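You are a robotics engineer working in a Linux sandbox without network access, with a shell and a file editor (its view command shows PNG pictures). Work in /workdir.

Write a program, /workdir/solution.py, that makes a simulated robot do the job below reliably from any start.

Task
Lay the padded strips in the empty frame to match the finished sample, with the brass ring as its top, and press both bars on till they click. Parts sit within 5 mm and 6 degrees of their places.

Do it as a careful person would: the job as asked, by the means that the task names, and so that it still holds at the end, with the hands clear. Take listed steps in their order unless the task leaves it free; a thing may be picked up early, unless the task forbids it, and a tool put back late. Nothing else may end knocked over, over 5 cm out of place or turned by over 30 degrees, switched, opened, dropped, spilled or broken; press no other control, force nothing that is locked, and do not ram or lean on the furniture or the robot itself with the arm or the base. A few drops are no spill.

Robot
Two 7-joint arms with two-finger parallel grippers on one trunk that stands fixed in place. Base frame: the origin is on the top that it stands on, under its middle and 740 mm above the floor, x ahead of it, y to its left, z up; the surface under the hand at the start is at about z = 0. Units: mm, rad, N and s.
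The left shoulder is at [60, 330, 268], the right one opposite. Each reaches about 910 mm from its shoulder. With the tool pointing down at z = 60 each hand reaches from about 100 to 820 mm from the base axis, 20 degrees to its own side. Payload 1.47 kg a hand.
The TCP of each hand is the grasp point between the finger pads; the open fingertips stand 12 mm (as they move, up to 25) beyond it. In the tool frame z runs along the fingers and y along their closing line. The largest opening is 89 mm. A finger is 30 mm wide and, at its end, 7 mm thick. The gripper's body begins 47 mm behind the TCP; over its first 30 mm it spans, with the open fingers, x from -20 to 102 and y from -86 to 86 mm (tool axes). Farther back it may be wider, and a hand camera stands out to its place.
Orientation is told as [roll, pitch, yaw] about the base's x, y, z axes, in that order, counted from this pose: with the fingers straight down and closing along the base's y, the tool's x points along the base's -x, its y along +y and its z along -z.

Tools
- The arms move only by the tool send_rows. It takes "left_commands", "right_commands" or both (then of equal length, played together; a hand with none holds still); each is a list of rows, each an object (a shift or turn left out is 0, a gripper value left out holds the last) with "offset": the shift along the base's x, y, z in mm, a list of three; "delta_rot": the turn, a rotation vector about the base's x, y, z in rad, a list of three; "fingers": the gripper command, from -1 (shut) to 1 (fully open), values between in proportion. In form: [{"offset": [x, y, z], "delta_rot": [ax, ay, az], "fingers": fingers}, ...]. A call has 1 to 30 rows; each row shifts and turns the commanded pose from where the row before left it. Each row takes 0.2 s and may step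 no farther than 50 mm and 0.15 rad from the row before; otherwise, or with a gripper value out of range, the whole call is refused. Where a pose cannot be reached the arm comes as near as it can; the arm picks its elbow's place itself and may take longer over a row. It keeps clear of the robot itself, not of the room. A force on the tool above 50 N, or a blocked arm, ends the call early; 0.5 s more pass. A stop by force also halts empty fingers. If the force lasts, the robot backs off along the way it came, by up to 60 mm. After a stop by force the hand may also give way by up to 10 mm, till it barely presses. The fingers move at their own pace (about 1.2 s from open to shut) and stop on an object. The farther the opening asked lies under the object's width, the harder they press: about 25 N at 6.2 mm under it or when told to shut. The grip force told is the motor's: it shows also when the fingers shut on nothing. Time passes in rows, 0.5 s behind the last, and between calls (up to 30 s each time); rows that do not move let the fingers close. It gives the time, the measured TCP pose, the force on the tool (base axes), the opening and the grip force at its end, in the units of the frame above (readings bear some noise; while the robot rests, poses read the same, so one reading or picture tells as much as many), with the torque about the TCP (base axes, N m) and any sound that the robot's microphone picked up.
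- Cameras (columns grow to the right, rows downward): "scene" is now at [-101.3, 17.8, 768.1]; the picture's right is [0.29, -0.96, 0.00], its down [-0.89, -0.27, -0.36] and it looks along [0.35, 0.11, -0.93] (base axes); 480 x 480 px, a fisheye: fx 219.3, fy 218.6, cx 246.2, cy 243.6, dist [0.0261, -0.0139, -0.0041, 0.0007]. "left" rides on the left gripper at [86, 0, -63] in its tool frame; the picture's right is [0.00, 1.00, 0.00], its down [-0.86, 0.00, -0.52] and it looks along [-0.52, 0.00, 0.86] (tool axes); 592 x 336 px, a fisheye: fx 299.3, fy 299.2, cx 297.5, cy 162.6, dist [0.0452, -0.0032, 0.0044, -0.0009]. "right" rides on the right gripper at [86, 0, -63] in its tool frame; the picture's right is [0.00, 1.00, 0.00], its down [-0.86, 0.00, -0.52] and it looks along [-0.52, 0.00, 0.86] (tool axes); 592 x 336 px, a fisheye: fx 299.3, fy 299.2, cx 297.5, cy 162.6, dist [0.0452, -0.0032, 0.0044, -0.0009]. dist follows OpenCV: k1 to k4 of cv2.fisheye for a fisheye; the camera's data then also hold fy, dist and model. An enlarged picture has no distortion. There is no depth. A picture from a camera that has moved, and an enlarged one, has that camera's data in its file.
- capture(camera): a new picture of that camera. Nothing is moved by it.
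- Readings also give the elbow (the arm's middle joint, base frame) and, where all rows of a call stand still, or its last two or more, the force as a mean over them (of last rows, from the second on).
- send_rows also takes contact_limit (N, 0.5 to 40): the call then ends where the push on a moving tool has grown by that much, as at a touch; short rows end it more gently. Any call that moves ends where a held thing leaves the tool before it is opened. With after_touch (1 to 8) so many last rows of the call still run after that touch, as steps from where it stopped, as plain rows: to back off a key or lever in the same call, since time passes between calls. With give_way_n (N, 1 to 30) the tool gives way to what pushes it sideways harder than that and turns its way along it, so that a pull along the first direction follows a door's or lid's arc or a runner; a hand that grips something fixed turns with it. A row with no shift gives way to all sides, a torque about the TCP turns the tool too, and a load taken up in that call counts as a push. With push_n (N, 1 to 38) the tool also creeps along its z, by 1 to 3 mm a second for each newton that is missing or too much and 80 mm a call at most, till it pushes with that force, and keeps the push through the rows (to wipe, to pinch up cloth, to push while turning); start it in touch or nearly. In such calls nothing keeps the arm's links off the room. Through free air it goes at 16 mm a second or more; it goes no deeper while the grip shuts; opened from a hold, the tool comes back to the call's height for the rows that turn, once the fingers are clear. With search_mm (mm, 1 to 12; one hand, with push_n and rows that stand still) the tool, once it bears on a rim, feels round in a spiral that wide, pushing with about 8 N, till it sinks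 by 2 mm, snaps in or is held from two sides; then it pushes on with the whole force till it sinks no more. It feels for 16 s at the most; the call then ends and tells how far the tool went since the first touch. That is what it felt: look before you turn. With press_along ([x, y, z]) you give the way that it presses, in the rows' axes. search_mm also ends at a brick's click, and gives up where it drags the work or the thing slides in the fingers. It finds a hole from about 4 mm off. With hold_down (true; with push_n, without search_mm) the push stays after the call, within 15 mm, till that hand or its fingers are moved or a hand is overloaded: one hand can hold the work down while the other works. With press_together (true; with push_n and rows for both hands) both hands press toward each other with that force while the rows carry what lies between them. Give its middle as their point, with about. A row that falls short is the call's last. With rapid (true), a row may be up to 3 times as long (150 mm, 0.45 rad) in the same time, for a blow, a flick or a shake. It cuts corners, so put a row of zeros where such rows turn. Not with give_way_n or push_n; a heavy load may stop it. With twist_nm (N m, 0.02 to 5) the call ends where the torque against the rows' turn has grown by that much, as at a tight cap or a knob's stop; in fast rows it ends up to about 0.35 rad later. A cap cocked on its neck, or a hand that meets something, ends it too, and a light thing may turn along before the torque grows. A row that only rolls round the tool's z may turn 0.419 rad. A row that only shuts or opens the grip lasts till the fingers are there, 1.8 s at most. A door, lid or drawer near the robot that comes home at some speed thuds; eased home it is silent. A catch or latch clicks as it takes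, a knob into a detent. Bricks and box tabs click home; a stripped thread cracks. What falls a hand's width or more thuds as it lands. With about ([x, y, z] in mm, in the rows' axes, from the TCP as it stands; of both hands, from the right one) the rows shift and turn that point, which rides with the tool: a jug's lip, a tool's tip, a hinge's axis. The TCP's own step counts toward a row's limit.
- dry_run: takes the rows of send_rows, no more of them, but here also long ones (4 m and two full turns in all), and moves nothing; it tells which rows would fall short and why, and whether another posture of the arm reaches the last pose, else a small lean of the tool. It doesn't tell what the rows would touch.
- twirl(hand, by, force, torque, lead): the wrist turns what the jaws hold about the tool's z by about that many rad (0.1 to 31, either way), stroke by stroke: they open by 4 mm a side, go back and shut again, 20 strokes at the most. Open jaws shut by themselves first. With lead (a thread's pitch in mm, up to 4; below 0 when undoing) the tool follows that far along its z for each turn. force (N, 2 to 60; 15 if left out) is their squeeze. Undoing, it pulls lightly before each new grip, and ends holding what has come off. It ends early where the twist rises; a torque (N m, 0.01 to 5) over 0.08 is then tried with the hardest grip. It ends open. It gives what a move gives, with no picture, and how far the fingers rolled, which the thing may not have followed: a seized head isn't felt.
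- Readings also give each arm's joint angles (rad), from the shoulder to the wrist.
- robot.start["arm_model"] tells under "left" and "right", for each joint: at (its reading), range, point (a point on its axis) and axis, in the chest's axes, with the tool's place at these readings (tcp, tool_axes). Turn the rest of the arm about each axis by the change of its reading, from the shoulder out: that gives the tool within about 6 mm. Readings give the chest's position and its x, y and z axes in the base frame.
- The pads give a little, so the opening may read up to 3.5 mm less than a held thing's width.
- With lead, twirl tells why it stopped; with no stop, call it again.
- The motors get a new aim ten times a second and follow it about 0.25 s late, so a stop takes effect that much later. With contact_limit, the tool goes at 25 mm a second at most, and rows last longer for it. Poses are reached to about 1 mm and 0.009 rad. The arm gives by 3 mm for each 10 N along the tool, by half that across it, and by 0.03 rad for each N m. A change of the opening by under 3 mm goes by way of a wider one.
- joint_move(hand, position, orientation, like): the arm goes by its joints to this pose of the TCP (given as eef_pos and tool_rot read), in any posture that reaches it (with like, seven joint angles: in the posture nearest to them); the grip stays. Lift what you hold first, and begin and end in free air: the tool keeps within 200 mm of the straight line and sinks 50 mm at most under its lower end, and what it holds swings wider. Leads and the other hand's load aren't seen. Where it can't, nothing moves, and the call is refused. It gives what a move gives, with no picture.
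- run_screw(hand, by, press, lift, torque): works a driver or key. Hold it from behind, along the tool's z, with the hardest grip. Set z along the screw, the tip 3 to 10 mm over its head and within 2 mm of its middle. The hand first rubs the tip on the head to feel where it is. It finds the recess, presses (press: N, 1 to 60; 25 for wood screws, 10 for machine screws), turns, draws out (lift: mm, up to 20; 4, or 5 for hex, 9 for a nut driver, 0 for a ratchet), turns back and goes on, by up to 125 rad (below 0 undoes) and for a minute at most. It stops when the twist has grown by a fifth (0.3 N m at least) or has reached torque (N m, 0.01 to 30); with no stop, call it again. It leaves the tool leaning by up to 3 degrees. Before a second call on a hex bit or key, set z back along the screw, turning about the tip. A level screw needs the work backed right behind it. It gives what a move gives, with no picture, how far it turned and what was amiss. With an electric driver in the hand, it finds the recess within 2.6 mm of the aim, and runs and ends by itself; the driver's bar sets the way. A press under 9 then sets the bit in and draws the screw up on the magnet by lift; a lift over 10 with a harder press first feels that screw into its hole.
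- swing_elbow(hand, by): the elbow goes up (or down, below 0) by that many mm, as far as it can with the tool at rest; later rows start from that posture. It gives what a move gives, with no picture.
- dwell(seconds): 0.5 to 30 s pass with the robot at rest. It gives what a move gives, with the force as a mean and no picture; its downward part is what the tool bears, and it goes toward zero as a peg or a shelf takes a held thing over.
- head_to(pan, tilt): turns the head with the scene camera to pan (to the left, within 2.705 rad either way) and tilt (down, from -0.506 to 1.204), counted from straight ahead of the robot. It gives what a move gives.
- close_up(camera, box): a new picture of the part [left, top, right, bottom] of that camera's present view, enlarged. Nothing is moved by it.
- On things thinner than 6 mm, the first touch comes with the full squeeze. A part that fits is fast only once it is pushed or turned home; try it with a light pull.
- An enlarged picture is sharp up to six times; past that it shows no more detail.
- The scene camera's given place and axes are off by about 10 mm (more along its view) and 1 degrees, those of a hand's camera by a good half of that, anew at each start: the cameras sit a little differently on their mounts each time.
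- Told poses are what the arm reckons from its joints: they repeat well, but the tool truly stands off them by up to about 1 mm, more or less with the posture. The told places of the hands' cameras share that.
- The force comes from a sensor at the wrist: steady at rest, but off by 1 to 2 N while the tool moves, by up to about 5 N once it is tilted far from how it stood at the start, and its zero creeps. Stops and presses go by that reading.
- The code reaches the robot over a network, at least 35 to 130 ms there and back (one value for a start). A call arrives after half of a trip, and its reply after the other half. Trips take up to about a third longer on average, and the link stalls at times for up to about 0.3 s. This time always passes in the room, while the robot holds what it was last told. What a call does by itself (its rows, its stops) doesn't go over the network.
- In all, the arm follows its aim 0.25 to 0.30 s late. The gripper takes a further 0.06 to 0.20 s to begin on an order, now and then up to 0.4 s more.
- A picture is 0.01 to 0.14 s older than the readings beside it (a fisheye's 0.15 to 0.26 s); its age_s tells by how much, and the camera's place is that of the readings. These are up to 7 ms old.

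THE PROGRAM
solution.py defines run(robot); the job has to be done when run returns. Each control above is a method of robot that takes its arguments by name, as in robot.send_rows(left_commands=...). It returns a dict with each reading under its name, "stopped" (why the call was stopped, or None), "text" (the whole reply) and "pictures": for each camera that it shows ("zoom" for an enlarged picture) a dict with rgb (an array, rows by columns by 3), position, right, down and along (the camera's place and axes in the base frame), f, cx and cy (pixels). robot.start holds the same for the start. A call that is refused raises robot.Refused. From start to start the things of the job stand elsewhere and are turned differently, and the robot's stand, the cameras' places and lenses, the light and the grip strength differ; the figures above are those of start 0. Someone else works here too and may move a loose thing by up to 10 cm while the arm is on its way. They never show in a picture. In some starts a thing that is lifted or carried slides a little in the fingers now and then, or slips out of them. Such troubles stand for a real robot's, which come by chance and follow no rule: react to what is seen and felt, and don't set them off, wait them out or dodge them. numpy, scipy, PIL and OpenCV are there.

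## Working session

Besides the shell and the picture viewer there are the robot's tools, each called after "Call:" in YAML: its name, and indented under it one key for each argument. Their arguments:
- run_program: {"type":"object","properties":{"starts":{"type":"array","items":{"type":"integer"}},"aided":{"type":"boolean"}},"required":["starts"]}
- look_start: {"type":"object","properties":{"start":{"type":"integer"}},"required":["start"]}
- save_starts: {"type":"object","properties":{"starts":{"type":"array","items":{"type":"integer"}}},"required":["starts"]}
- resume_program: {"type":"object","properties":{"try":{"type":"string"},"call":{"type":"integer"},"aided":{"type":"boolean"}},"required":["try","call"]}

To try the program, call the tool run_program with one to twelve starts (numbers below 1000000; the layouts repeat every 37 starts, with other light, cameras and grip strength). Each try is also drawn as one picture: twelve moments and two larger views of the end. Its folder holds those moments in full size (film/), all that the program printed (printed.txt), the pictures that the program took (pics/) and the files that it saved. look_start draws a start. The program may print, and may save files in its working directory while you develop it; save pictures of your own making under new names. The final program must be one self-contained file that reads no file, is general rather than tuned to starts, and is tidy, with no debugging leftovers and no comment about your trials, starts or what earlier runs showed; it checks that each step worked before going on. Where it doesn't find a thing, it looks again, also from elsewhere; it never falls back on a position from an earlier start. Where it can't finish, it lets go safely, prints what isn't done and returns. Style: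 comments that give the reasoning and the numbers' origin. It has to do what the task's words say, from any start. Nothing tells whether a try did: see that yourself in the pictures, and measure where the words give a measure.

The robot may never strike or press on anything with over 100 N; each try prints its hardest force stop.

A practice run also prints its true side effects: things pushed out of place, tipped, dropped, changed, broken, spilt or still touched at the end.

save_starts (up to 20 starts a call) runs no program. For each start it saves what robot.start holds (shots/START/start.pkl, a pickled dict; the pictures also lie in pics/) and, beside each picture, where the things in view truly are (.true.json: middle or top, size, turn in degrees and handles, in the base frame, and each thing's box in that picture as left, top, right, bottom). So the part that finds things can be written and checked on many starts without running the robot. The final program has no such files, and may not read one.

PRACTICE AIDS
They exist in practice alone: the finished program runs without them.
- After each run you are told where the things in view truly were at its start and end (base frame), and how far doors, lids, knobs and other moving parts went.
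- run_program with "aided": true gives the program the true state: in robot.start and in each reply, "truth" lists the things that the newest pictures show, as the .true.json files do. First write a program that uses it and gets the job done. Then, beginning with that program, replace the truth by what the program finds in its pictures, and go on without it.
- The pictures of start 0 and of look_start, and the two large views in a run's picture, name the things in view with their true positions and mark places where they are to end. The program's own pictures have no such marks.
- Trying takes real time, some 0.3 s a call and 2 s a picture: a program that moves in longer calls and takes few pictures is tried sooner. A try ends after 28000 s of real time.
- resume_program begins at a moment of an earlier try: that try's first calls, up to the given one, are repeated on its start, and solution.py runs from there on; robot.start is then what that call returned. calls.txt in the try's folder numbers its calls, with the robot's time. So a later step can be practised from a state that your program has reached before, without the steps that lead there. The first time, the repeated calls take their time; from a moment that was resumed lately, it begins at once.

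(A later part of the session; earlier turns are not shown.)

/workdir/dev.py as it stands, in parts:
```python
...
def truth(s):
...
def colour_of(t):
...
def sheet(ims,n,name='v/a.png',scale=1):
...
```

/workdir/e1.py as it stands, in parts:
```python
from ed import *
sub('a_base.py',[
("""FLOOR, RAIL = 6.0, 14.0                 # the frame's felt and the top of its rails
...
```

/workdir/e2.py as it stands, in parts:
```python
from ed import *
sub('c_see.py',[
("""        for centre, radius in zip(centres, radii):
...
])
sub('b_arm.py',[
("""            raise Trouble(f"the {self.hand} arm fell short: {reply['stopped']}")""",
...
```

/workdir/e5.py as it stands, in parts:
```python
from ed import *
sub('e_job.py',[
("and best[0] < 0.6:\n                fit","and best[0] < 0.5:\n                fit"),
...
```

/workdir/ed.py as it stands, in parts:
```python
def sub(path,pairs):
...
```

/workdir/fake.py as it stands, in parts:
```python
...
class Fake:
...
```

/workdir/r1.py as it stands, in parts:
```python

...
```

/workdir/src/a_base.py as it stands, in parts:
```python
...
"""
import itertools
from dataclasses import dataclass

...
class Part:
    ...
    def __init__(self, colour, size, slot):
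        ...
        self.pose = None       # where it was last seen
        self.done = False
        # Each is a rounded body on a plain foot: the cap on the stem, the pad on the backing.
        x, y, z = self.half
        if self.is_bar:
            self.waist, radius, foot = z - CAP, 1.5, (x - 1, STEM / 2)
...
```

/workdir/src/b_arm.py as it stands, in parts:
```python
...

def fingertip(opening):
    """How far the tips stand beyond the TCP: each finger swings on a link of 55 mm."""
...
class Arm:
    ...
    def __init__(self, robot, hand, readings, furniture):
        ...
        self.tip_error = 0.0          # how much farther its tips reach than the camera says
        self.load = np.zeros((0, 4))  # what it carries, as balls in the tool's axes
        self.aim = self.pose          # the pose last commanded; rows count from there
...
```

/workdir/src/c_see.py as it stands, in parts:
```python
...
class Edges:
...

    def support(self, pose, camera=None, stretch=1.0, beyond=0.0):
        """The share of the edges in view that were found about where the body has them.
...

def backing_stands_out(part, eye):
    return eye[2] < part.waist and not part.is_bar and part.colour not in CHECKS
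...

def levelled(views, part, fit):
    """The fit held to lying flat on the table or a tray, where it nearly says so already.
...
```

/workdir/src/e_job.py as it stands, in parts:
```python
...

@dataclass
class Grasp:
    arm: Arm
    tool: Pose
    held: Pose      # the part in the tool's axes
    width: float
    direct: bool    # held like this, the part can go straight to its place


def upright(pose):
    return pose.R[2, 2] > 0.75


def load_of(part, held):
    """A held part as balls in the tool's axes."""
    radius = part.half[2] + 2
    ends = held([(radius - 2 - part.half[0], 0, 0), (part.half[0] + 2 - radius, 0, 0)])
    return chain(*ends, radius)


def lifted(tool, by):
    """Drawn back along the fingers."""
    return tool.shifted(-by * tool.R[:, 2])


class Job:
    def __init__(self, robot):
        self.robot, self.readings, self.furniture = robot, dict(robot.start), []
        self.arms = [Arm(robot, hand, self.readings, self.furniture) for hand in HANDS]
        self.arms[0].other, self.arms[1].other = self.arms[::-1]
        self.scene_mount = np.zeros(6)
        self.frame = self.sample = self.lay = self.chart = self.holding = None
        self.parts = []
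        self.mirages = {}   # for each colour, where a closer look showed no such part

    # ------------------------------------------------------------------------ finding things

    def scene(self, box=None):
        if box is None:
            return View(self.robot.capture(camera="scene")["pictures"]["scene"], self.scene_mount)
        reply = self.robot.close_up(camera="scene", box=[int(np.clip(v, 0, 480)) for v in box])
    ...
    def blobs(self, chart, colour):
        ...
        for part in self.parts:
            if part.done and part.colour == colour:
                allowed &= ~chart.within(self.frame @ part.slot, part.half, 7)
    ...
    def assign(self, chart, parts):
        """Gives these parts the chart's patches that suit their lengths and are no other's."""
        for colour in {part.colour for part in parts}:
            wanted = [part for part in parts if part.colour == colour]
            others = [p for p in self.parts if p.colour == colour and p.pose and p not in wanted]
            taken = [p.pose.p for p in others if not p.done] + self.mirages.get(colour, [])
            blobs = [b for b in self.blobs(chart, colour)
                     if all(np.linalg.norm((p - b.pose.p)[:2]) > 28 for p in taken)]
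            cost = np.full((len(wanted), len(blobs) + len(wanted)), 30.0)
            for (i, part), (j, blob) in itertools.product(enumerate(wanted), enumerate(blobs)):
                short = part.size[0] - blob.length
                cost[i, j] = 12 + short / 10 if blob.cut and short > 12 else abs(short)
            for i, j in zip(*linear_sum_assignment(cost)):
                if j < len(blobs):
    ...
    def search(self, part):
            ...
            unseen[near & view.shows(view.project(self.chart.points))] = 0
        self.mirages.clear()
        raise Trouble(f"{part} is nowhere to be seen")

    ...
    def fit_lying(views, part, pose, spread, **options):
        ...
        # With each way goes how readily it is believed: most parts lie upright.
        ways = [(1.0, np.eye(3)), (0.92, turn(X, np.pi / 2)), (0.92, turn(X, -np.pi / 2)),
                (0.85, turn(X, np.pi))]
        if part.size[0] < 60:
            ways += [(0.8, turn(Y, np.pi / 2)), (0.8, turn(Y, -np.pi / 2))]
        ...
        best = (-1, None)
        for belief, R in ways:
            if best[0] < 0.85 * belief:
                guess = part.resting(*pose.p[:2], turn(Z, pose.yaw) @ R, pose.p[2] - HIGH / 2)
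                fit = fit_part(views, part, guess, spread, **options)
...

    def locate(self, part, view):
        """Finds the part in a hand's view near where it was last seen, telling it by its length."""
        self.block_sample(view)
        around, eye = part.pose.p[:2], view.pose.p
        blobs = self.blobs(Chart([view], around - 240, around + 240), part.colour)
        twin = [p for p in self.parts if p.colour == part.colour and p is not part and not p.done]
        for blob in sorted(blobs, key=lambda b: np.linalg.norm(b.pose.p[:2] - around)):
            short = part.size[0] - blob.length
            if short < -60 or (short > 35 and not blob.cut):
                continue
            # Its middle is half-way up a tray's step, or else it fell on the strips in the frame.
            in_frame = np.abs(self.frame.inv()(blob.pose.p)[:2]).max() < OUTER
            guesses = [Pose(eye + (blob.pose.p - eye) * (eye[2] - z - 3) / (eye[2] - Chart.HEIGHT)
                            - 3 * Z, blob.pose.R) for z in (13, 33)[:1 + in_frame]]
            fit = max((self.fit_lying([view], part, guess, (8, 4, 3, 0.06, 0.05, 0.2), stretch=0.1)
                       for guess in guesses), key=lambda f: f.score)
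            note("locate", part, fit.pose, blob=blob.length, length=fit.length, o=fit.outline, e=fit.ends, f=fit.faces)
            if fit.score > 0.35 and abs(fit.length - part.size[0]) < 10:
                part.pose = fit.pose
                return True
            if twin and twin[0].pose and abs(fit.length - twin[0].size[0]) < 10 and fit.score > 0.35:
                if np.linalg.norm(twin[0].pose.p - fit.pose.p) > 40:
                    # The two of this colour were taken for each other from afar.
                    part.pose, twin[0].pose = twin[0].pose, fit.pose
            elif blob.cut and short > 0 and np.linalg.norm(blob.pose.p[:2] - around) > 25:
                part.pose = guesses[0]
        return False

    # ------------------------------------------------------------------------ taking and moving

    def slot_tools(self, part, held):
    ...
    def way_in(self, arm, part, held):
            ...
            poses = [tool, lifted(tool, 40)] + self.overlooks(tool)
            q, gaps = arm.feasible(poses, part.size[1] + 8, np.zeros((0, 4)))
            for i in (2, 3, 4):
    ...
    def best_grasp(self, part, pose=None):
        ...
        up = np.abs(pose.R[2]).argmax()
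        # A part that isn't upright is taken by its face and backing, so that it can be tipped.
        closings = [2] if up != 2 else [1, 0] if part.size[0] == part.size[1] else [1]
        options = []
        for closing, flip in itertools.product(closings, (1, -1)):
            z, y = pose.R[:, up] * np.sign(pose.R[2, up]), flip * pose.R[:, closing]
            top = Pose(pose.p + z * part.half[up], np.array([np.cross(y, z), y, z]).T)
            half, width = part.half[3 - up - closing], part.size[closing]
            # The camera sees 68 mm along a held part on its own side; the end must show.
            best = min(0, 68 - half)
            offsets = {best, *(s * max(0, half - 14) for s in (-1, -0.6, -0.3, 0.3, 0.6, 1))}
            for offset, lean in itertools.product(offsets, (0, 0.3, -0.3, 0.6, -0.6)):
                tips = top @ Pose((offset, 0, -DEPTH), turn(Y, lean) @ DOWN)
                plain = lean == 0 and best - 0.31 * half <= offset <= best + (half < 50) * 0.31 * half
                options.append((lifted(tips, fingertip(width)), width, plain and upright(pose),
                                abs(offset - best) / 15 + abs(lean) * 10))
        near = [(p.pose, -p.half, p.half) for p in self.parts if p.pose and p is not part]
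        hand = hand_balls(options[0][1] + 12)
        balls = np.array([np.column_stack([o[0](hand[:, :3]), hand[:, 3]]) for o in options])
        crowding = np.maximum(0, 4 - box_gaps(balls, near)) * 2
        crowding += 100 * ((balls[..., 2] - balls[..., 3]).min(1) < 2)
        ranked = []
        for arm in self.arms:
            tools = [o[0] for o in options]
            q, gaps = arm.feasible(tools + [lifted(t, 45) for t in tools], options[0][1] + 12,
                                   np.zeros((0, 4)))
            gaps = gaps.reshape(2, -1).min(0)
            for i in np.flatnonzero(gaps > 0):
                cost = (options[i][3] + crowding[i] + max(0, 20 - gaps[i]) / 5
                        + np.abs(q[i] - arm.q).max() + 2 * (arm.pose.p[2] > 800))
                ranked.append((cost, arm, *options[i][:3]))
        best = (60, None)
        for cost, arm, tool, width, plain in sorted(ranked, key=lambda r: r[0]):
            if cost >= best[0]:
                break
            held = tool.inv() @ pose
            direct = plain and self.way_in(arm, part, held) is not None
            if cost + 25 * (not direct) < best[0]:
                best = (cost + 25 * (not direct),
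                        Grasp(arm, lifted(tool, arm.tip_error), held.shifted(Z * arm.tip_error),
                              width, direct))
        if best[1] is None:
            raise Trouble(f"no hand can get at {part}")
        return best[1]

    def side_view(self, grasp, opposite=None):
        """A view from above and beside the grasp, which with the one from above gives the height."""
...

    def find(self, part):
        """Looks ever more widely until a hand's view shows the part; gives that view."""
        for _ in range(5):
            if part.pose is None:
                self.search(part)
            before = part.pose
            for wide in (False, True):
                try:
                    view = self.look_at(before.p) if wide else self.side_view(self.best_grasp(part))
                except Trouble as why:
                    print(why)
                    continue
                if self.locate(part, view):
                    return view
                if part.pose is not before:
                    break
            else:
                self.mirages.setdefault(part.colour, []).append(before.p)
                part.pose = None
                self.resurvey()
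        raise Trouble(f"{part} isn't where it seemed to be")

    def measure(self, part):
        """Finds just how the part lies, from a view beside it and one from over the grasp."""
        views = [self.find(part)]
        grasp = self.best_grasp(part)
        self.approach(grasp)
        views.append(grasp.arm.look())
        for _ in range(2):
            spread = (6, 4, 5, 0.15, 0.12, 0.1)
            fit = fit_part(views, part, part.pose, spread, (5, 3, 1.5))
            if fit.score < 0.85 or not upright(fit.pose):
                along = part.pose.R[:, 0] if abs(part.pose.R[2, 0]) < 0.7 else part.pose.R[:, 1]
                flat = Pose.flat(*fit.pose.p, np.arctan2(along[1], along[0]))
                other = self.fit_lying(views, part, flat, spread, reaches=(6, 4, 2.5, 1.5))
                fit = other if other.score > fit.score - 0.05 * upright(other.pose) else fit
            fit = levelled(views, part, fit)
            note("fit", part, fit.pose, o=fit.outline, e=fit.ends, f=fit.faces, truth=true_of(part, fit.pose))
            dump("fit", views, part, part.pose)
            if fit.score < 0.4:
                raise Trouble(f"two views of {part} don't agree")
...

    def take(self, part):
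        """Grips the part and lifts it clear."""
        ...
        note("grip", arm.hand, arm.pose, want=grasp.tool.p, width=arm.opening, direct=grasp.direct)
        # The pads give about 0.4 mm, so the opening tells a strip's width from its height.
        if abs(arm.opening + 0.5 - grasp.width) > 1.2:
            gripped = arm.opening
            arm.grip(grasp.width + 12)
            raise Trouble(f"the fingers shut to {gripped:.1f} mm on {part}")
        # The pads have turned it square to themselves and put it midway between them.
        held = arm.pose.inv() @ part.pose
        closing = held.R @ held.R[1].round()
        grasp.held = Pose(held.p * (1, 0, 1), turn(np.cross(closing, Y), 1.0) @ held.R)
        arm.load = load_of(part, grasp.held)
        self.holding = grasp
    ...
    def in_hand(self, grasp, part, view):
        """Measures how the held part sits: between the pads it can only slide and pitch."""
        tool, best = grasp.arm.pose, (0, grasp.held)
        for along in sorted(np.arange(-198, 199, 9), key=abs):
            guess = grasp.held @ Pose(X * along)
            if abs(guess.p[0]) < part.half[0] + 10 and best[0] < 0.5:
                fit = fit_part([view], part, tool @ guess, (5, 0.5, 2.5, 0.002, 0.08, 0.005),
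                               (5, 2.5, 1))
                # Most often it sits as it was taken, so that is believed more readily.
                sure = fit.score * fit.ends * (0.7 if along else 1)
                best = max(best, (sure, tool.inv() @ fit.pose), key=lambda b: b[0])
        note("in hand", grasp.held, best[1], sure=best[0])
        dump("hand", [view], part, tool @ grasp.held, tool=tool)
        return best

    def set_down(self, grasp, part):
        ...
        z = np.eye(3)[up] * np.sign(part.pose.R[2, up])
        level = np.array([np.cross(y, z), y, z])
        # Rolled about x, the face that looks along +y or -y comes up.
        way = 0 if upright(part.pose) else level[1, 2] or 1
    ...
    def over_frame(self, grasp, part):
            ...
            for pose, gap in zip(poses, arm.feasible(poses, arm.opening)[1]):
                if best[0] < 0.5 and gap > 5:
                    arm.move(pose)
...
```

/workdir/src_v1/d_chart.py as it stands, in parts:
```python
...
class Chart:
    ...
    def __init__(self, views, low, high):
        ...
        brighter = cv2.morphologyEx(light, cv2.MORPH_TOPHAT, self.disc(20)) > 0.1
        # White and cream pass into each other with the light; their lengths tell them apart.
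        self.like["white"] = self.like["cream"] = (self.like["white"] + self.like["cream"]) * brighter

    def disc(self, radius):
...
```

View /workdir/v/a.png

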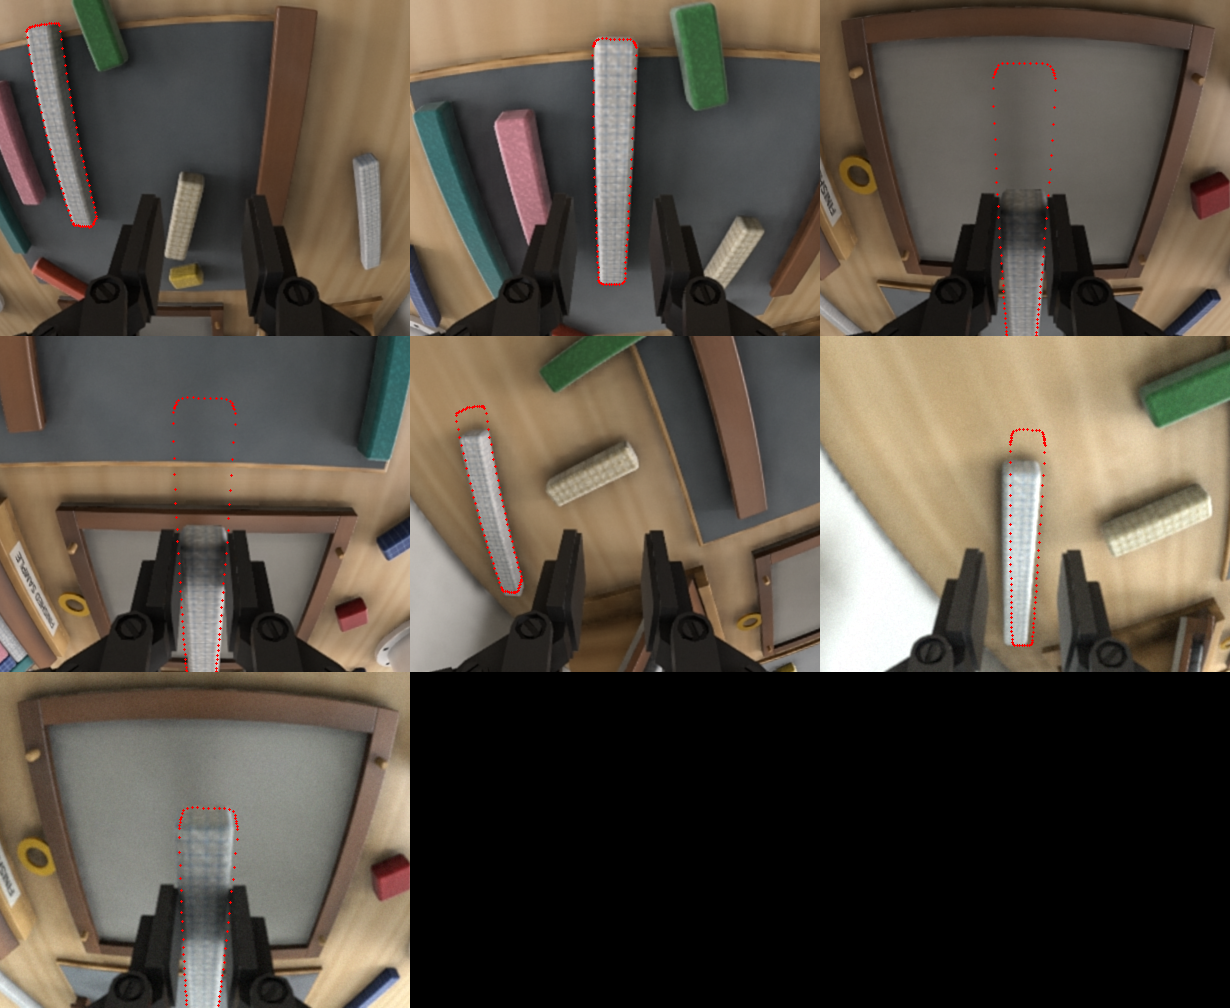

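```bash
cd /workdir && cat > e6.py <<'E'
from ed import *
between('c_see.py',"    def support(self","def backing_stands_out",'''    def support(self, pose, camera=None, stretch=1.0):
        """The share of the edges in view that were found about where the body has them."""
        allowed = max(1.5, 0.8 * self.view.pixels_per_mm(pose.p))
        close = np.exp(-(self.misses(pose, camera, stretch) / allowed) ** 2)
        return close.sum() / max(len(self.tried), 6)


''')
between('c_see.py',"@dataclass\nclass Fit:","def levelled",'''@dataclass
class Fit:
    pose: Pose
    length: float = 0.0
    outline: float = 0.0    # the share of its outline that the views bear out
    faces: float = 0.0      # the share of its faces that look right
    ends: tuple = (0, 0)    # for each end, the share that is found; -1 where no view shows it

    @property
    def score(self):
        return self.outline * self.faces


def fit_part(views, part, guess, spread, reaches=(8, 4, 2), stretch=1e-4):
    """Fits the part's outline to the views, looking within each of reaches (mm) in turn.

    spread tells how far it may shift along and turn about its own axes from guess, and
    stretch by what share its length may differ.
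    """
    def match(view, pose, reach):
        points, along, inward, _ = silhouette(part, pose.inv()(view.pose.p))
        pixels = max(2.0, reach * view.pixels_per_mm(pose.p))
        return Edges(view, own_colours(view, part, pose), pose, points, along, inward, pixels)

    x = np.zeros(7)
    for reach in reaches:
        matches = [match(view, guess.nudged(x[:6]), reach) for view in views]
        if sum(len(m.points) for m in matches) < 10:
            return Fit(guess)
        x = solve(lambda y: np.concatenate([m.misses(guess.nudged(y[:6]), stretch=1 + y[6])
                                            for m in matches]), x, (*spread, stretch))
    pose = guess.nudged(x[:6])
    shares = [(m.support(pose, None, 1 + x[6]), faces_agree(m.view, part, pose)) for m in matches]
    # End faces lie in shade, so they are found less exactly; 4 mm still tells parts apart.
    matches, ends = [match(view, pose, 4) for view in views], []
    for side in (1, -1):
        counts = [[(side * points[:, 0] > part.half[0] - 1.5).sum() for points in (m.points, m.tried)]
                  for m in matches]
        ends.append(max([found / tried for found, tried in counts if tried >= 5], default=-1))
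    return Fit(pose, part.size[0] * (1 + x[6]), *np.mean(shares, 0), ends)


''')
sub('a_base.py',[
("""        self.done = False
""","""        self.done = False
        self.mirages = []      # places where a closer look showed something else or nothing
        self.not_up = None     # the axis that a grip showed isn't the upright one
"""),
])
sub('e_job.py',[
("        self.mirages = {}   # for each colour, where a closer look showed no such part\n",""),
("""            taken = [p.pose.p for p in others if not p.done] + self.mirages.get(colour, [])
            blobs = [b for b in self.blobs(chart, colour)
                     if all(np.linalg.norm((p - b.pose.p)[:2]) > 28 for p in taken)]
""","""            blobs = [b for b in self.blobs(chart, colour)
                     if not near_any(b.pose.p, [p.pose.p for p in others if not p.done])]
"""),
("""                cost[i, j] = 12 + short / 10 if blob.cut and short > 12 else abs(short)
""","""                if not near_any(blob.pose.p, part.mirages):
                    cost[i, j] = 12 + short / 10 if blob.cut and short > 12 else abs(short)
"""),
("""            cost = np.full((len(wanted), len(blobs) + len(wanted)), 30.0)
""","""            # The further columns stand for not being seen: a misfit of 30 mm is as likely.
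            cost = np.hstack([np.full((len(wanted), len(blobs)), 99.0), np.full((len(wanted),) * 2, 30.0)])
"""),
("""            others = [p for p in self.parts if p.colour == colour and p.pose and p not in wanted]
""","""            others = [p for p in self.parts if kind(p) == colour and p.pose and p not in wanted]
"""),
("""        for colour in {part.colour for part in parts}:
            wanted = [part for part in parts if part.colour == colour]
""","""        for colour in {kind(part) for part in parts}:
            wanted = [part for part in parts if kind(part) == colour]
"""),
("            if part.done and part.colour == colour:","            if part.done and kind(part) == colour:"),
("        self.mirages.clear()\n","        part.mirages.clear()\n"),
("self.mirages.setdefault(part.colour, []).append(before.p)","part.mirages.append(before.p)"),
("""def lifted(tool, by):""",'''def kind(part):
    """White and cream pass into each other with the light; their lengths tell them apart."""
    return "white" if part.colour in CHECKS else part.colour


def near_any(point, places):
    return any(np.linalg.norm((point - place)[:2]) < 28 for place in places)


def lifted(tool, by):'''),
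("""        ways = [(1.0, np.eye(3)), (0.92, turn(X, np.pi / 2)), (0.92, turn(X, -np.pi / 2)),
                (0.85, turn(X, np.pi))]
""","""        ways = [(1.0, np.eye(3)), (0.92, turn(X, np.pi / 2)), (0.92, turn(X, -np.pi / 2)),
                (0.75, turn(X, np.pi))]
"""),
("""        for belief, R in ways:
            if best[0]""","""        for belief, R in ways:
            belief *= 0.5 if np.abs(R[2]).argmax() == part.not_up else 1
            if best[0]"""),
("sure = fit.score * fit.ends * (0.7 if along else 1)","sure = fit.score * max(fit.ends) * (0.7 if along else 1)"),
])
sub('d_chart.py',[("""        # White and cream pass into each other with the light; their lengths tell them apart.
        self.like["white"] = self.like["cream"] = (self.like["white"] + self.like["cream"]) * brighter
""","""        self.like["white"] = (self.like["white"] + self.like.pop("cream")) * brighter
""")])
between('e_job.py',"    def locate(self","    # ------------------------------------------------------------------------ taking",'''    def locate(self, part, view):
        """Finds the part in a hand's view near where it was last seen, telling it by its length."""
        self.block_sample(view)
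        around, eye = part.pose.p[:2], view.pose.p
        chart = Chart([view], around - 240, around + 240)
        found = []
        for blob in self.blobs(chart, kind(part)):
            short = part.size[0] - blob.length
            if short < -60 or (short > 45 and not blob.cut) or near_any(blob.pose.p, part.mirages):
                continue
            # Its middle is half-way up a tray's step, or else it fell on the strips in the frame.
            in_frame = np.abs(self.frame.inv()(blob.pose.p)[:2]).max() < OUTER
            # Where only a piece of it shows, that may be either of its ends.
            shifts = (0, short / 2, -short / 2) if short > 12 else (0,)
            for z, shift in itertools.product((13, 33)[:1 + in_frame], shifts):
                middle = eye + (blob.pose(X * shift) - eye) * (eye[2] - z - 3) / (eye[2] - Chart.HEIGHT)
                fit = self.fit_lying([view], part, Pose(middle - 3 * Z, blob.pose.R),
                                     (8, 4, 1.5, 0.04, 0.04, 0.2), stretch=0.1)
                note("locate", part, fit.pose, blob=blob.length, length=fit.length, o=fit.outline, e=np.array(fit.ends), f=fit.faces)
                # An end out of view counts for less than one that is found, but doesn't refute.
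                sure = fit.score * min(0.6 if end < 0 else end for end in fit.ends)
                if sure > 0.25 and abs(fit.length - part.size[0]) < 10:
                    found.append((sure - np.linalg.norm(fit.pose.p[:2] - around) / 1000, fit.pose))
                if sure > 0.6:
                    break
        if found:
            part.pose = max(found, key=lambda f: f[0])[1]
        return bool(found)

''')
between('e_job.py',"    def find(self, part):","    def take(",'''    def find(self, part):
        """Looks ever more widely until a hand's view shows the part; gives that view."""
        for _ in range(5):
            if part.pose is None:
                self.search(part)
            for wide in (False, True):
                try:
                    view = (self.look_at(part.pose.p) if wide
                            else self.side_view(self.best_grasp(part)))
                except Trouble as why:
                    print(why)
                    continue
                if self.locate(part, view):
                    return view
            part.mirages.append(part.pose.p)
            part.pose = None
            self.resurvey()
        raise Trouble(f"{part} isn't where it seemed to be")

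    def measure(self, part):
        """Finds just how the part lies, from a view beside it and one from over the grasp."""
        views = [self.find(part)]
        grasp = self.best_grasp(part)
        self.approach(grasp)
        views.append(grasp.arm.look())
        while True:
            spread = (6, 4, 5, 0.15, 0.12, 0.1)
            fit = levelled(views, part, fit_part(views, part, part.pose, spread, (5, 3, 1.5)))
            if fit.score < 0.75 or not upright(fit.pose) or part.not_up is not None:
                along = part.pose.R[:, 0] if abs(part.pose.R[2, 0]) < 0.7 else part.pose.R[:, 1]
                flat = Pose.flat(*fit.pose.p, np.arctan2(along[1], along[0]))
                fit = levelled(views, part, self.fit_lying(views, part, flat, spread,
                                                           reaches=(6, 4, 2.5, 1.5)))
            note("fit", part, fit.pose, o=fit.outline, e=np.array(fit.ends), f=fit.faces, truth=true_of(part, fit.pose))
            dump("fit", views, part, part.pose)
            if fit.score < 0.45:
                raise Trouble(f"the views of {part} don't agree")
            part.pose = fit.pose
            if len(views) > 2 or (upright(fit.pose) and min(fit.ends) > 0.5):
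                break
            # A look from the other side shows a hidden end, and which side is the backing.
            views.append(self.side_view(self.best_grasp(part), opposite=views[0]))
        if min(fit.ends) < 0.4:
            part.mirages.append(part.pose.p)
            raise Trouble(f"what was taken for {part} has another length")

''')
sub('e_job.py',[
("""        # The pads give about 0.4 mm, so the opening tells a strip's width from its height.
        if abs(arm.opening + 0.5 - grasp.width) > 1.2:
            gripped = arm.opening
""","""        # The opening reads about 0.2 mm under the size, so it tells a strip's width from its height.
        gripped, part.not_up = arm.opening, None
        if abs(gripped + 0.2 - grasp.width) > (1.0 if grasp.width < 21 else 2.0):
            if HIGH - 1.2 < gripped < WIDE + 0.8:
                part.not_up = np.abs(part.pose.R[2]).argmax()
"""),
("""                fit = fit_part([view], part, tool @ guess, (5, 0.5, 2.5, 0.002, 0.08, 0.005),
                               (5, 2.5, 1))
                # Most often it sits as it was taken, so that is believed more readily.
                sure = fit.score * max(fit.ends) * (0.7 if along else 1)
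                best = max(best, (sure, tool.inv() @ fit.pose), key=lambda b: b[0])
""","""                # Most often it sits as it was taken, so that is believed more readily.
                for belief, depth, pitch in ((1.0, 0.3, 0.004), (0.8, 2.5, 0.08)):
                    fit = fit_part([view], part, tool @ guess, (5, 0.5, depth, 0.002, pitch, 0.005),
                                   (5, 2.5, 1))
                    sure = fit.score * max(fit.ends) * belief * (0.8 if along else 1)
                    best = max(best, (sure, tool.inv() @ fit.pose), key=lambda b: b[0])
"""),
])
E
python e6.py; ./build.sh r1.py; python t7.py runs/018_start1 runs/013_start4 | cut -c1-150; python t7.py runs/017_start1 | cut -c1-150
cat > t8.py <<'E'
from t4 import *
for run in sys.argv[1:]:
  for f in sorted(glob.glob(run+'/d*_fit.pkl')):
    d=pickle.load(open(f,'rb')); V=views_of(run,d); part=Part(d['colour'],d['size'],None); g=Pose(*d['guess'])
    fit=levelled(V,part,fit_part(V,part,g,(6,4,5,0.15,0.12,0.1),(5,3,1.5)))
    print(f[-20:-8],part.colour,int(part.size[0]),'%.2f %.2f'%(fit.outline,fit.faces),np.round(fit.ends,2))
E
python t8.py runs/018_start0 runs/018_start1
```

```text
8_start1/d079_hand.pkl white    0 #0 in hand <-21.5 0.0 28.7|0.000 -0.000 -3.142> <-19.1 0.7 28.7|0.001 0.001 3.131> sure=0.77
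8_start1/d105_hand.pkl white    0 #0 in hand <-7.9 -0.0 28.5|0.000 0.003 0.000> <-6.9 0.9 28.7|0.000 -0.007 -0.021> sure=0.90
8_start1/d153_hand.pkl pink    0 #0 in hand <-0.2 0.0 28.7|-0.000 0.002 0.000> <-0.6 0.7 28.8|0.000 -0.008 -0.012> sure=0.87
8_start1/d178_hand.pkl pink    0 #0 in hand <-0.3 0.0 28.5|-0.000 0.007 0.000> <3.5 0.8 27.0|0.000 -0.019 -0.014> sure=0.51
8_start1/d205_hand.pkl cream    0 #0 in hand <-0.1 0.0 28.3|-0.000 -0.000 0.000> <-1.4 0.6 27.8|0.001 -0.010 -0.016> sure=0.87
8_start1/d230_hand.pkl cream    0 #0 in hand <-0.1 0.0 28.3|-0.000 -0.002 0.000> <-1.1 0.4 28.3|0.000 -0.009 -0.006> sure=0.95
8_start1/d257_hand.pkl yellow    0 #0 in hand <-0.5 0.0 29.0|0.000 -0.004 -3.142> <0.1 0.6 28.9|0.000 0.004 3.139> sure=0.89
8_start1/d282_hand.pkl yellow    0 #0 in hand <-0.3 0.0 28.7|-0.000 -0.000 -3.142> <-0.9 0.6 29.2|-0.000 -0.001 3.141> sure=0.91
8_start1/d307_hand.pkl red    0 #0 in hand <0.0 0.0 28.0|0.002 0.000 -1.571> <0.1 -3.8 27.5|0.002 -0.001 -1.567> sure=0.49
8_start1/d335_hand.pkl green    0 #0 in hand <-0.2 0.0 28.3|-0.000 -0.002 3.142> <-0.1 0.8 28.1|-0.000 0.003 3.138> sure=0.90
8_start1/d362_hand.pkl green    0 #0 in hand <-0.0 0.0 28.6|0.000 0.002 3.142> <-0.6 0.2 29.2|0.000 -0.005 3.140> sure=0.90
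8_start1/d410_hand.pkl orange    0 #0 in hand <-0.2 0.0 29.2|0.000 -0.005 3.142> <-0.3 0.7 29.2|-0.000 -0.002 3.129> sure=0.93
8_start1/d433_hand.pkl orange    0 #0 in hand <-0.1 0.0 28.5|-0.000 0.005 -3.142> <-0.8 0.4 28.6|-0.001 0.002 3.130> sure=0.89
3_start4/d098_hand.pkl white    0 #0 in hand <-17.4 -0.0 29.0|-0.000 -0.005 3.142> <-17.2 0.0 29.7|-0.001 0.002 3.140> sure=0.69
3_start4/d108_hand.pkl white    0 #0 in hand <-18.3 0.1 30.5|-0.002 0.024 3.139> <-17.4 0.2 30.6|-0.004 0.025 3.140> sure=0.74
3_start4/d139_hand.pkl white    0 #0 in hand <-7.4 -0.0 28.0|0.000 -0.001 3.142> <-9.7 0.4 28.7|-0.001 -0.006 3.130> sure=0.82
7_start1/d075_hand.pkl white    0 #0 in hand <-22.0 -0.0 28.6|-0.000 -0.002 -3.142> <-89.6 1.9 29.5|0.000 -0.003 3.132> sure=0.41
7_start1/d078_hand.pkl white    0 #0 in hand <-22.0 -0.0 28.6|-0.000 -0.002 -3.142> <-77.5 3.3 28.9|-0.000 -0.003 3.138> sure=0.39
7_start1/d111_hand.pkl white    0 #0 in hand <-43.4 0.0 28.6|0.000 -0.000 0.000> <-81.3 0.0 28.7|0.000 -0.000 -0.004> sure=0.60
_start0/d074 white 172 0.47 0.85 [0.27 0.55]
_start0/d082 white 172 0.62 1.00 [ 1. -1.]
_start0/d085 white 172 0.52 1.00 [ 1. -1.]
_start0/d105 white 172 0.69 0.80 [ 1. -1.]
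_start0/d108 white 172 0.56 0.94 [ 1. -1.]
_start0/d121 white 172 0.61 0.67 [0. 1.]
_start0/d124 white 172 0.61 0.86 [0. 1.]
_start0/d166 white 172 0.30 0.79 [0. 1.]
_start1/d068 white 172 0.82 1.00 [ 1. -1.]
_start1/d094 white 152 0.74 0.97 [1. 1.]
_start1/d122 pink 132 0.83 0.95 [1. 1.]
_start1/d135 pink 132 0.61 0.80 [1.   0.31]
_start1/d143 pink 132 0.80 0.95 [1. 1.]
_start1/d170 pink 112 0.80 0.99 [1. 1.]
_start1/d195 cream 92 0.82 1.00 [1. 1.]
_start1/d220 cream 72 0.80 0.94 [1. 1.]
_start1/d247 yellow 52 0.82 0.89 [1. 1.]
_start1/d274 yellow 32 0.84 0.91 [1. 1.]
_start1/d300 red 32 0.80 0.95 [1. 1.]
_start1/d328 green 52 0.81 0.93 [1. 1.]
_start1/d354 green 72 0.85 0.95 [1. 1.]
_start1/d380 orange 92 0.77 0.98 [1. 1.]
_start1/d399 orange 92 0.81 0.96 [1. 1.]
_start1/d425 orange 112 0.84 0.99 [1. 1.]
```

```bash
cd /workdir && cat > t9.py <<'E'
from fake import *
import sys
base=pickle.load(open('runs/018_start1/prep.pkl','rb'))
for s in range(37):
    j=job_of('runs/018_start1/prep.pkl'); parked(j)
    T=truth(s); F=[t for t in T if 'frame' in t['name']]
    if not F: print(s,'no frame'); continue
    F=F[0]; yaw=np.radians(F['yaw']); c=np.array(F['centre'])-turn(Z,yaw)@(0,15.5,0)
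    dy=c[1]-j.frame.p[1]; j.frame=Pose.flat(c[0],c[1],0,yaw)
    j.furniture[:]=[(p.shifted(Y*dy),a,b) for p,a,b in j.furniture]
    for p in j.parts: p.pose=None
    out=[]
    for t in T:
        if 'strip' in t['name'] or 'square' in t['name']:
            p=[p for p in j.parts if p.colour==colour_of(t) and abs(p.size[0]-t['size'][0])<3][0]
            p.pose=Pose(t['centre'],turn(Z,np.radians(t['yaw']))@turn(X,np.pi/2*(t['tilt']>60)))
        elif 'bar' in t['name']:
            p=[p for p in j.parts if p.is_bar and p.pose is None][0]; p.pose=Pose(t['centre'],turn(Z,np.radians(t['yaw'])))
    n=0
    for p in j.parts:
        if p.pose:
            try:
                g=j.best_grasp(p); n+=not g.direct
                lean=np.arccos(-g.tool.R[2,2])
                if lean>0.1: out.append('lean%.1f@%d,%d'%(lean,*p.pose.p[:2]))
            except Trouble: out.append('NONE %s%d@%d,%d,%d'%(p.colour,p.size[0],*p.pose.p[:2],np.degrees(p.pose.yaw)))
        p.pose=None
    noway=[str(p) for p in j.parts if not any(j.way_in(a,p,Pose((min(0,68-p.half[0]),0,28.6),DOWN)) for a in j.arms)]
    print(s,'frame',c[:2].round(),'indirect',n,out,noway,flush=True)
E
time python t9.py
```

```text
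0 frame [340. 225.] indirect 1 ['lean0.3@260,447'] []
1 frame [350. 230.] indirect 2 ['lean0.3@138,459'] []
2 frame [ 352. -170.] indirect 3 ['lean0.3@60,-513', 'lean0.3@226,-424'] []
3 frame [346. 260.] indirect 3 ['lean0.6@142,486'] []
4 frame [344. 238.] indirect 3 ['lean0.3@193,433'] []
5 frame [357. 224.] indirect 2 ['lean0.3@173,405', 'lean0.3@586,394'] []
6 frame [ 366. -170.] indirect 2 ['lean0.6@179,-396'] []
7 frame [ 339. -279.] indirect 2 ['lean0.3@168,-436'] []
8 frame [352. 137.] indirect 6 ['lean0.3@89,3', 'lean0.3@153,329'] []
9 frame [ 332. -170.] indirect 3 ['lean0.6@156,-443', 'lean0.3@562,-9', 'lean0.3@248,-437'] []
10 frame [ 368. -166.] indirect 3 ['lean0.6@44,-452', 'lean0.3@667,5', 'lean0.3@217,-409'] []
11 frame [350. 130.] indirect 3 ['lean0.6@142,408'] []
12 frame [350. 228.] indirect 1 ['lean0.3@174,508'] []
13 frame [ 338. -275.] indirect 2 ['lean0.6@146,-464'] []
14 frame [352. 230.] indirect 2 ['lean0.3@241,437'] []
15 frame [350. 180.] indirect 1 ['lean0.3@155,425'] []
16 frame [352.  80.] indirect 2 ['NONE green52@581,215,-174', 'lean0.6@154,-414', 'lean0.3@169,385'] []
17 frame [ 352. -170.] indirect 2 ['lean0.3@245,-418'] []
18 frame [ 346. -266.] indirect 1 ['NONE orange92@587,-108,-168'] []
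19 frame [ 355. -179.] indirect 2 ['lean0.3@195,-461'] []
20 frame [396.  14.] indirect 3 ['lean0.3@208,387'] ['the white piece of 152 mm']
21 frame [ 359. -264.] indirect 1 ['lean0.6@152,-420'] []
22 frame [ 344. -171.] indirect 2 ['lean0.3@263,-365', 'lean0.3@165,-433'] []
23 frame [354. 245.] indirect 4 ['lean0.3@152,309', 'lean0.6@140,488'] []
24 frame [363. 123.] indirect 2 ['lean0.3@113,461', 'lean0.3@71,225'] []
25 frame [300. 180.] indirect 1 ['lean0.3@72,508'] []
26 frame [352. 130.] indirect 1 ['NONE yellow32@85,418,-55', 'lean0.3@211,471'] []
27 frame [ 363. -276.] indirect 1 ['NONE orange92@592,-116,-165'] []
28 frame [ 350. -170.] indirect 1 ['lean0.3@582,-18'] []
29 frame [ 344. -155.] indirect 2 ['NONE red32@559,-33,76', 'lean0.3@235,-411', 'lean0.3@93,-532'] []
30 frame [366. -72.] indirect 1 ['lean0.3@160,-496'] []
31 frame [352. 230.] indirect 2 ['lean0.6@122,438'] []
32 frame [367. 234.] indirect 3 ['lean0.6@174,476', 'lean0.3@269,400'] []
33 frame [ 358. -166.] indirect 2 ['lean0.3@264,-419', 'lean0.3@150,-471'] []
34 frame [ 352. -270.] indirect 2 [] []
35 frame [ 340. -166.] indirect 3 ['lean0.3@152,-453', 'lean0.6@67,-465'] []
36 frame [350. 230.] indirect 2 ['lean0.3@598,392', 'lean0.3@191,425'] []
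real	0m50.572s
user	0m50.410s
sys	0m0.315s
```

```bash
cd /workdir && cat > t10.py <<'E'
from t4 import *
ims=[]
for f in sys.argv[1:]:
    run=os.path.dirname(f); d=pickle.load(open(f,'rb')); V=views_of(run,d); part=Part(d['colour'],d['size'],None); g=Pose(*d['guess'])
    fit=fit_part(V,part,g,(5,0.5,0.3,0.002,0.004,0.005) if d['kind']=='hand' else (6,4,5,0.15,0.12,0.1),(5,2.5,1))
    print(fmt(fit.pose),fit.outline,fit.faces,fit.ends)
    for v in V: ims+= [draw(v,part,fit.pose),draw(v,part,fit.pose,True)]
sheet(ims,6)
E
python t10.py runs/018_start1/d178_hand.pkl runs/018_start1/d153_hand.pkl runs/018_start1/d307_hand.pkl
```

```text
<315.1 228.2 85.6|0.002 -0.017 0.030> 0.5090785678911955 1.0000000000000002 [-1, np.float64(1.0)]
<350.9 197.4 82.9|-0.002 -0.004 1.602> 0.8673257843454374 1.0 [-1, np.float64(1.0)]
<317.5 223.5 84.1|-0.000 -0.002 1.582> 0.9261628538837989 0.9861046808980249 [-1, -1]
```

View /workdir/v/a.png

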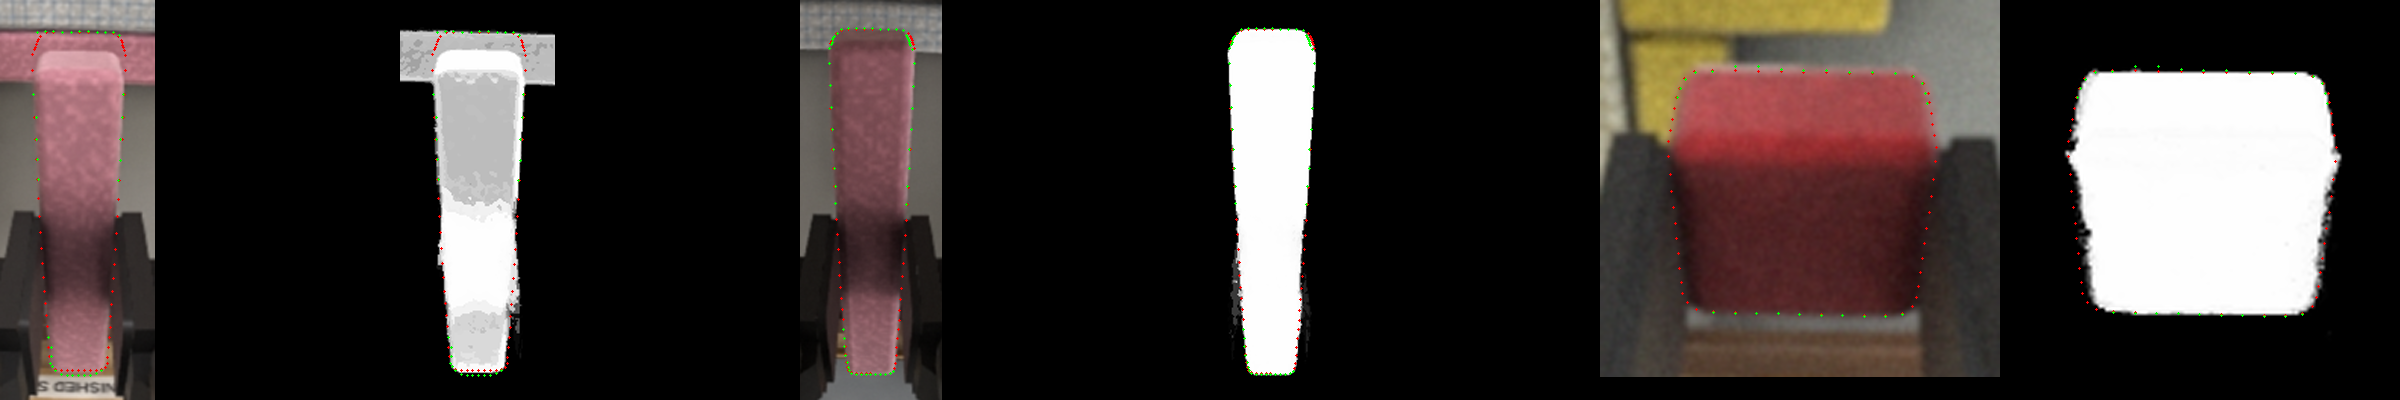

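```bash
cd /workdir && cat > e7.py <<'E'
from ed import *
sub('c_see.py',[("part.half[0] - 1.5).sum()","part.half[0] - 3.2).sum()")])
sub('e_job.py',[
("""        tool, best = grasp.arm.pose, (0, grasp.held)
""","""        tool, best = grasp.arm.pose, (0, grasp.held)
        # Its edges can't be told against another part of its colour.
        view = copy.copy(view)
        view.clear = view.clear.copy()
        for other in self.parts:
            if other is not part and other.pose and kind(other) == kind(part):
                pose = self.frame @ other.slot if other.done else other.pose
                view.block_box(pose, -other.half - 3, other.half + 3)
"""),
("and best[0] < 0.5:\n                # Most","and best[0] < 0.55:\n                # Most"),
("""                    sure = fit.score * max(fit.ends) * belief * (0.8 if along else 1)
""","""                    # The end under the camera tells the place well; the far one only roughly.
                    near, far = fit.ends[::1 if guess.R[0, 0] > 0 else -1]
                    sure = (fit.score * (near if near >= 0 else far / 2) * belief
                            * (0.8 if along else 1))
"""),
("if best[0] < 0.5 and gap > 5:","if best[0] < 0.62 and gap > 5:"),
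("""        held = arm.pose.inv() @ part.pose
        closing = held.R @ held.R[1].round()
        grasp.held = Pose(held.p * (1, 0, 1), turn(np.cross(closing, Y), 1.0) @ held.R)
""","""        held = arm.pose.inv() @ grasp.tool @ grasp.held
        grasp.held = Pose(held.p * (1, 0, 1), grasp.held.R)
"""),
("        # The pads have turned it square to themselves and put it midway between them.\n","        # The pads have put it midway between them.\n"),
])
between('e_job.py',"        # A part that isn't upright is taken","        near = [(p.pose",'''        # A part that isn't upright is taken by its face and backing, so that it can be tipped.
        holds = [(pose, 1 if up == 2 else 2)]
        if up == 2 and part.size[0] == part.size[1]:
            holds.append((pose @ Pose.flat(0, 0, 0, np.pi / 2), 1))
        elif up == 2 and part.size[0] < 75:
            holds.append((pose, 0))
        options = []
        for (pose, closing), flip in itertools.product(holds, (1, -1)):
            z, y = pose.R[:, up] * np.sign(pose.R[2, up]), flip * pose.R[:, closing]
            top = Pose(pose.p + z * part.half[up], np.array([np.cross(y, z), y, z]).T)
            half, width = part.half[3 - up - closing], part.size[closing]
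            # The camera sees 68 mm along a held part on its own side; the end must show.
            best = min(0, 68 - half)
            offsets = {best, *(s * max(0, half - 14) for s in (-1, -0.6, -0.3, 0.3, 0.6, 1))}
            for offset, lean in itertools.product(offsets, (0, 0.3, -0.3, 0.6, -0.6, 0.85, -0.85)):
                tool = lifted(top @ Pose((offset, 0, -DEPTH), turn(Y, lean) @ DOWN), fingertip(width))
                plain = (lean == 0 and closing == 1 and upright(pose)
                         and -0.3 * half <= offset - best <= (half < 50) * 0.3 * half)
                options.append((tool, tool.inv() @ pose, width, plain,
                                abs(offset - best) / 15 + abs(lean) * 10 + 2 * (closing == 0)))
''')
between('e_job.py',"        near = [(p.pose","    def side_view(",'''        near = [(p.pose, -p.half, p.half) for p in self.parts if p.pose and p is not part]
        hands = [hand_balls(o[2] + 12) for o in options]
        balls = np.array([np.column_stack([o[0](hand[:, :3]), hand[:, 3]])
                          for o, hand in zip(options, hands)])
        crowding = np.maximum(0, 4 - box_gaps(balls, near)) * 2
        crowding += 100 * ((balls[..., 2] - balls[..., 3]).min(1) < 2)
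        tools, ranked = [o[0] for o in options], []
        for arm in self.arms:
            q, gaps = arm.feasible(tools + [lifted(t, 45) for t in tools], options[0][2] + 12, NO_LOAD)
            gaps = gaps.reshape(2, -1).min(0)
            for i in np.flatnonzero(gaps > 0):
                cost = (options[i][4] + crowding[i] + max(0, 20 - gaps[i]) / 5
                        + np.abs(q[i] - arm.q).max() + 2 * (arm.pose.p[2] > 800))
                ranked.append((cost, arm, *options[i][:4]))
        # Putting it down to take it anew is worth a cost of 25.
        best = (80, None)
        for cost, arm, tool, held, width, plain in sorted(ranked, key=lambda r: r[0]):
            if cost >= best[0]:
                break
            direct = plain and self.way_in(arm, part, held) is not None
            if cost + 25 * (not direct) < best[0]:
                best = (cost + 25 * (not direct),
                        Grasp(arm, lifted(tool, arm.tip_error), held.shifted(Z * arm.tip_error),
                              width, direct))
        if best[1] is None:
            raise Trouble(f"no hand can get at {part}")
        return best[1]

''')
sub('a_base.py',[("import itertools\n","import copy\nimport itertools\n")])
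sub('b_arm.py',[("        self.load = np.zeros((0, 4))  #","        self.load = NO_LOAD           #"),
("def fingertip(opening):","NO_LOAD = np.zeros((0, 4))\n\n\ndef fingertip(opening):")])
s=open('/workdir/src/e_job.py').read().replace("np.zeros((0, 4))","NO_LOAD"); open('/workdir/src/e_job.py','w').write(s)
sub('e_job.py',[
("""        level = np.array([np.cross(y, z), y, z])
""","""        level = np.array([np.cross(y, z), y, z])
"""),
])
E
python e7.py; ./build.sh r1.py; sed -i 's/^for s in range(37):/for s in map(int,sys.argv[1:]) if sys.argv[1:] else range(37):/' t9.py; python t9.py 16 18 20 26 27 29; python - <<'E'
import pickle,glob,numpy as np
for f in sorted(glob.glob('runs/01[378]_start*/prep.pkl')):
    s=pickle.load(open(f,'rb')); print(f,s['frame'][1].round(),s['sample'][1].round())
E
python -c "
from dev import *
ims=[]
for s in (16,18,20,26,27,29):
    ims.append(cv2.resize(cv2.imread(f'shots/{s}/pics/000_scene.png')[80:330,70:420,::-1],None,fx=1.2,fy=1.2))
sheet(ims,3)"
```

```text
16 frame [352.  80.] indirect 3 ['lean0.6@581,215', 'lean0.6@154,-414', 'lean0.3@169,385'] []
18 frame [ 346. -266.] indirect 1 ['NONE orange92@587,-108,-168'] []
20 frame [396.  14.] indirect 3 ['lean0.3@208,387'] ['the white piece of 152 mm']
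26 frame [352. 130.] indirect 1 ['NONE yellow32@85,418,-55', 'lean0.3@211,471'] []
27 frame [ 363. -276.] indirect 1 ['NONE orange92@592,-116,-165'] []
29 frame [ 344. -155.] indirect 2 ['NONE red32@559,-33,76', 'lean0.3@235,-411', 'lean0.3@93,-532'] []
runs/013_start4/prep.pkl [343. 237.   0.] [612. 232. 133.]
runs/017_start0/prep.pkl [341. 225.   0.] [608. 246. 138.]
runs/017_start1/prep.pkl [351. 230.   0.] [582. 217. 132.]
runs/018_start0/prep.pkl [341. 225.   0.] [608. 246. 138.]
runs/018_start1/prep.pkl [351. 230.   0.] [582. 217. 132.]
```

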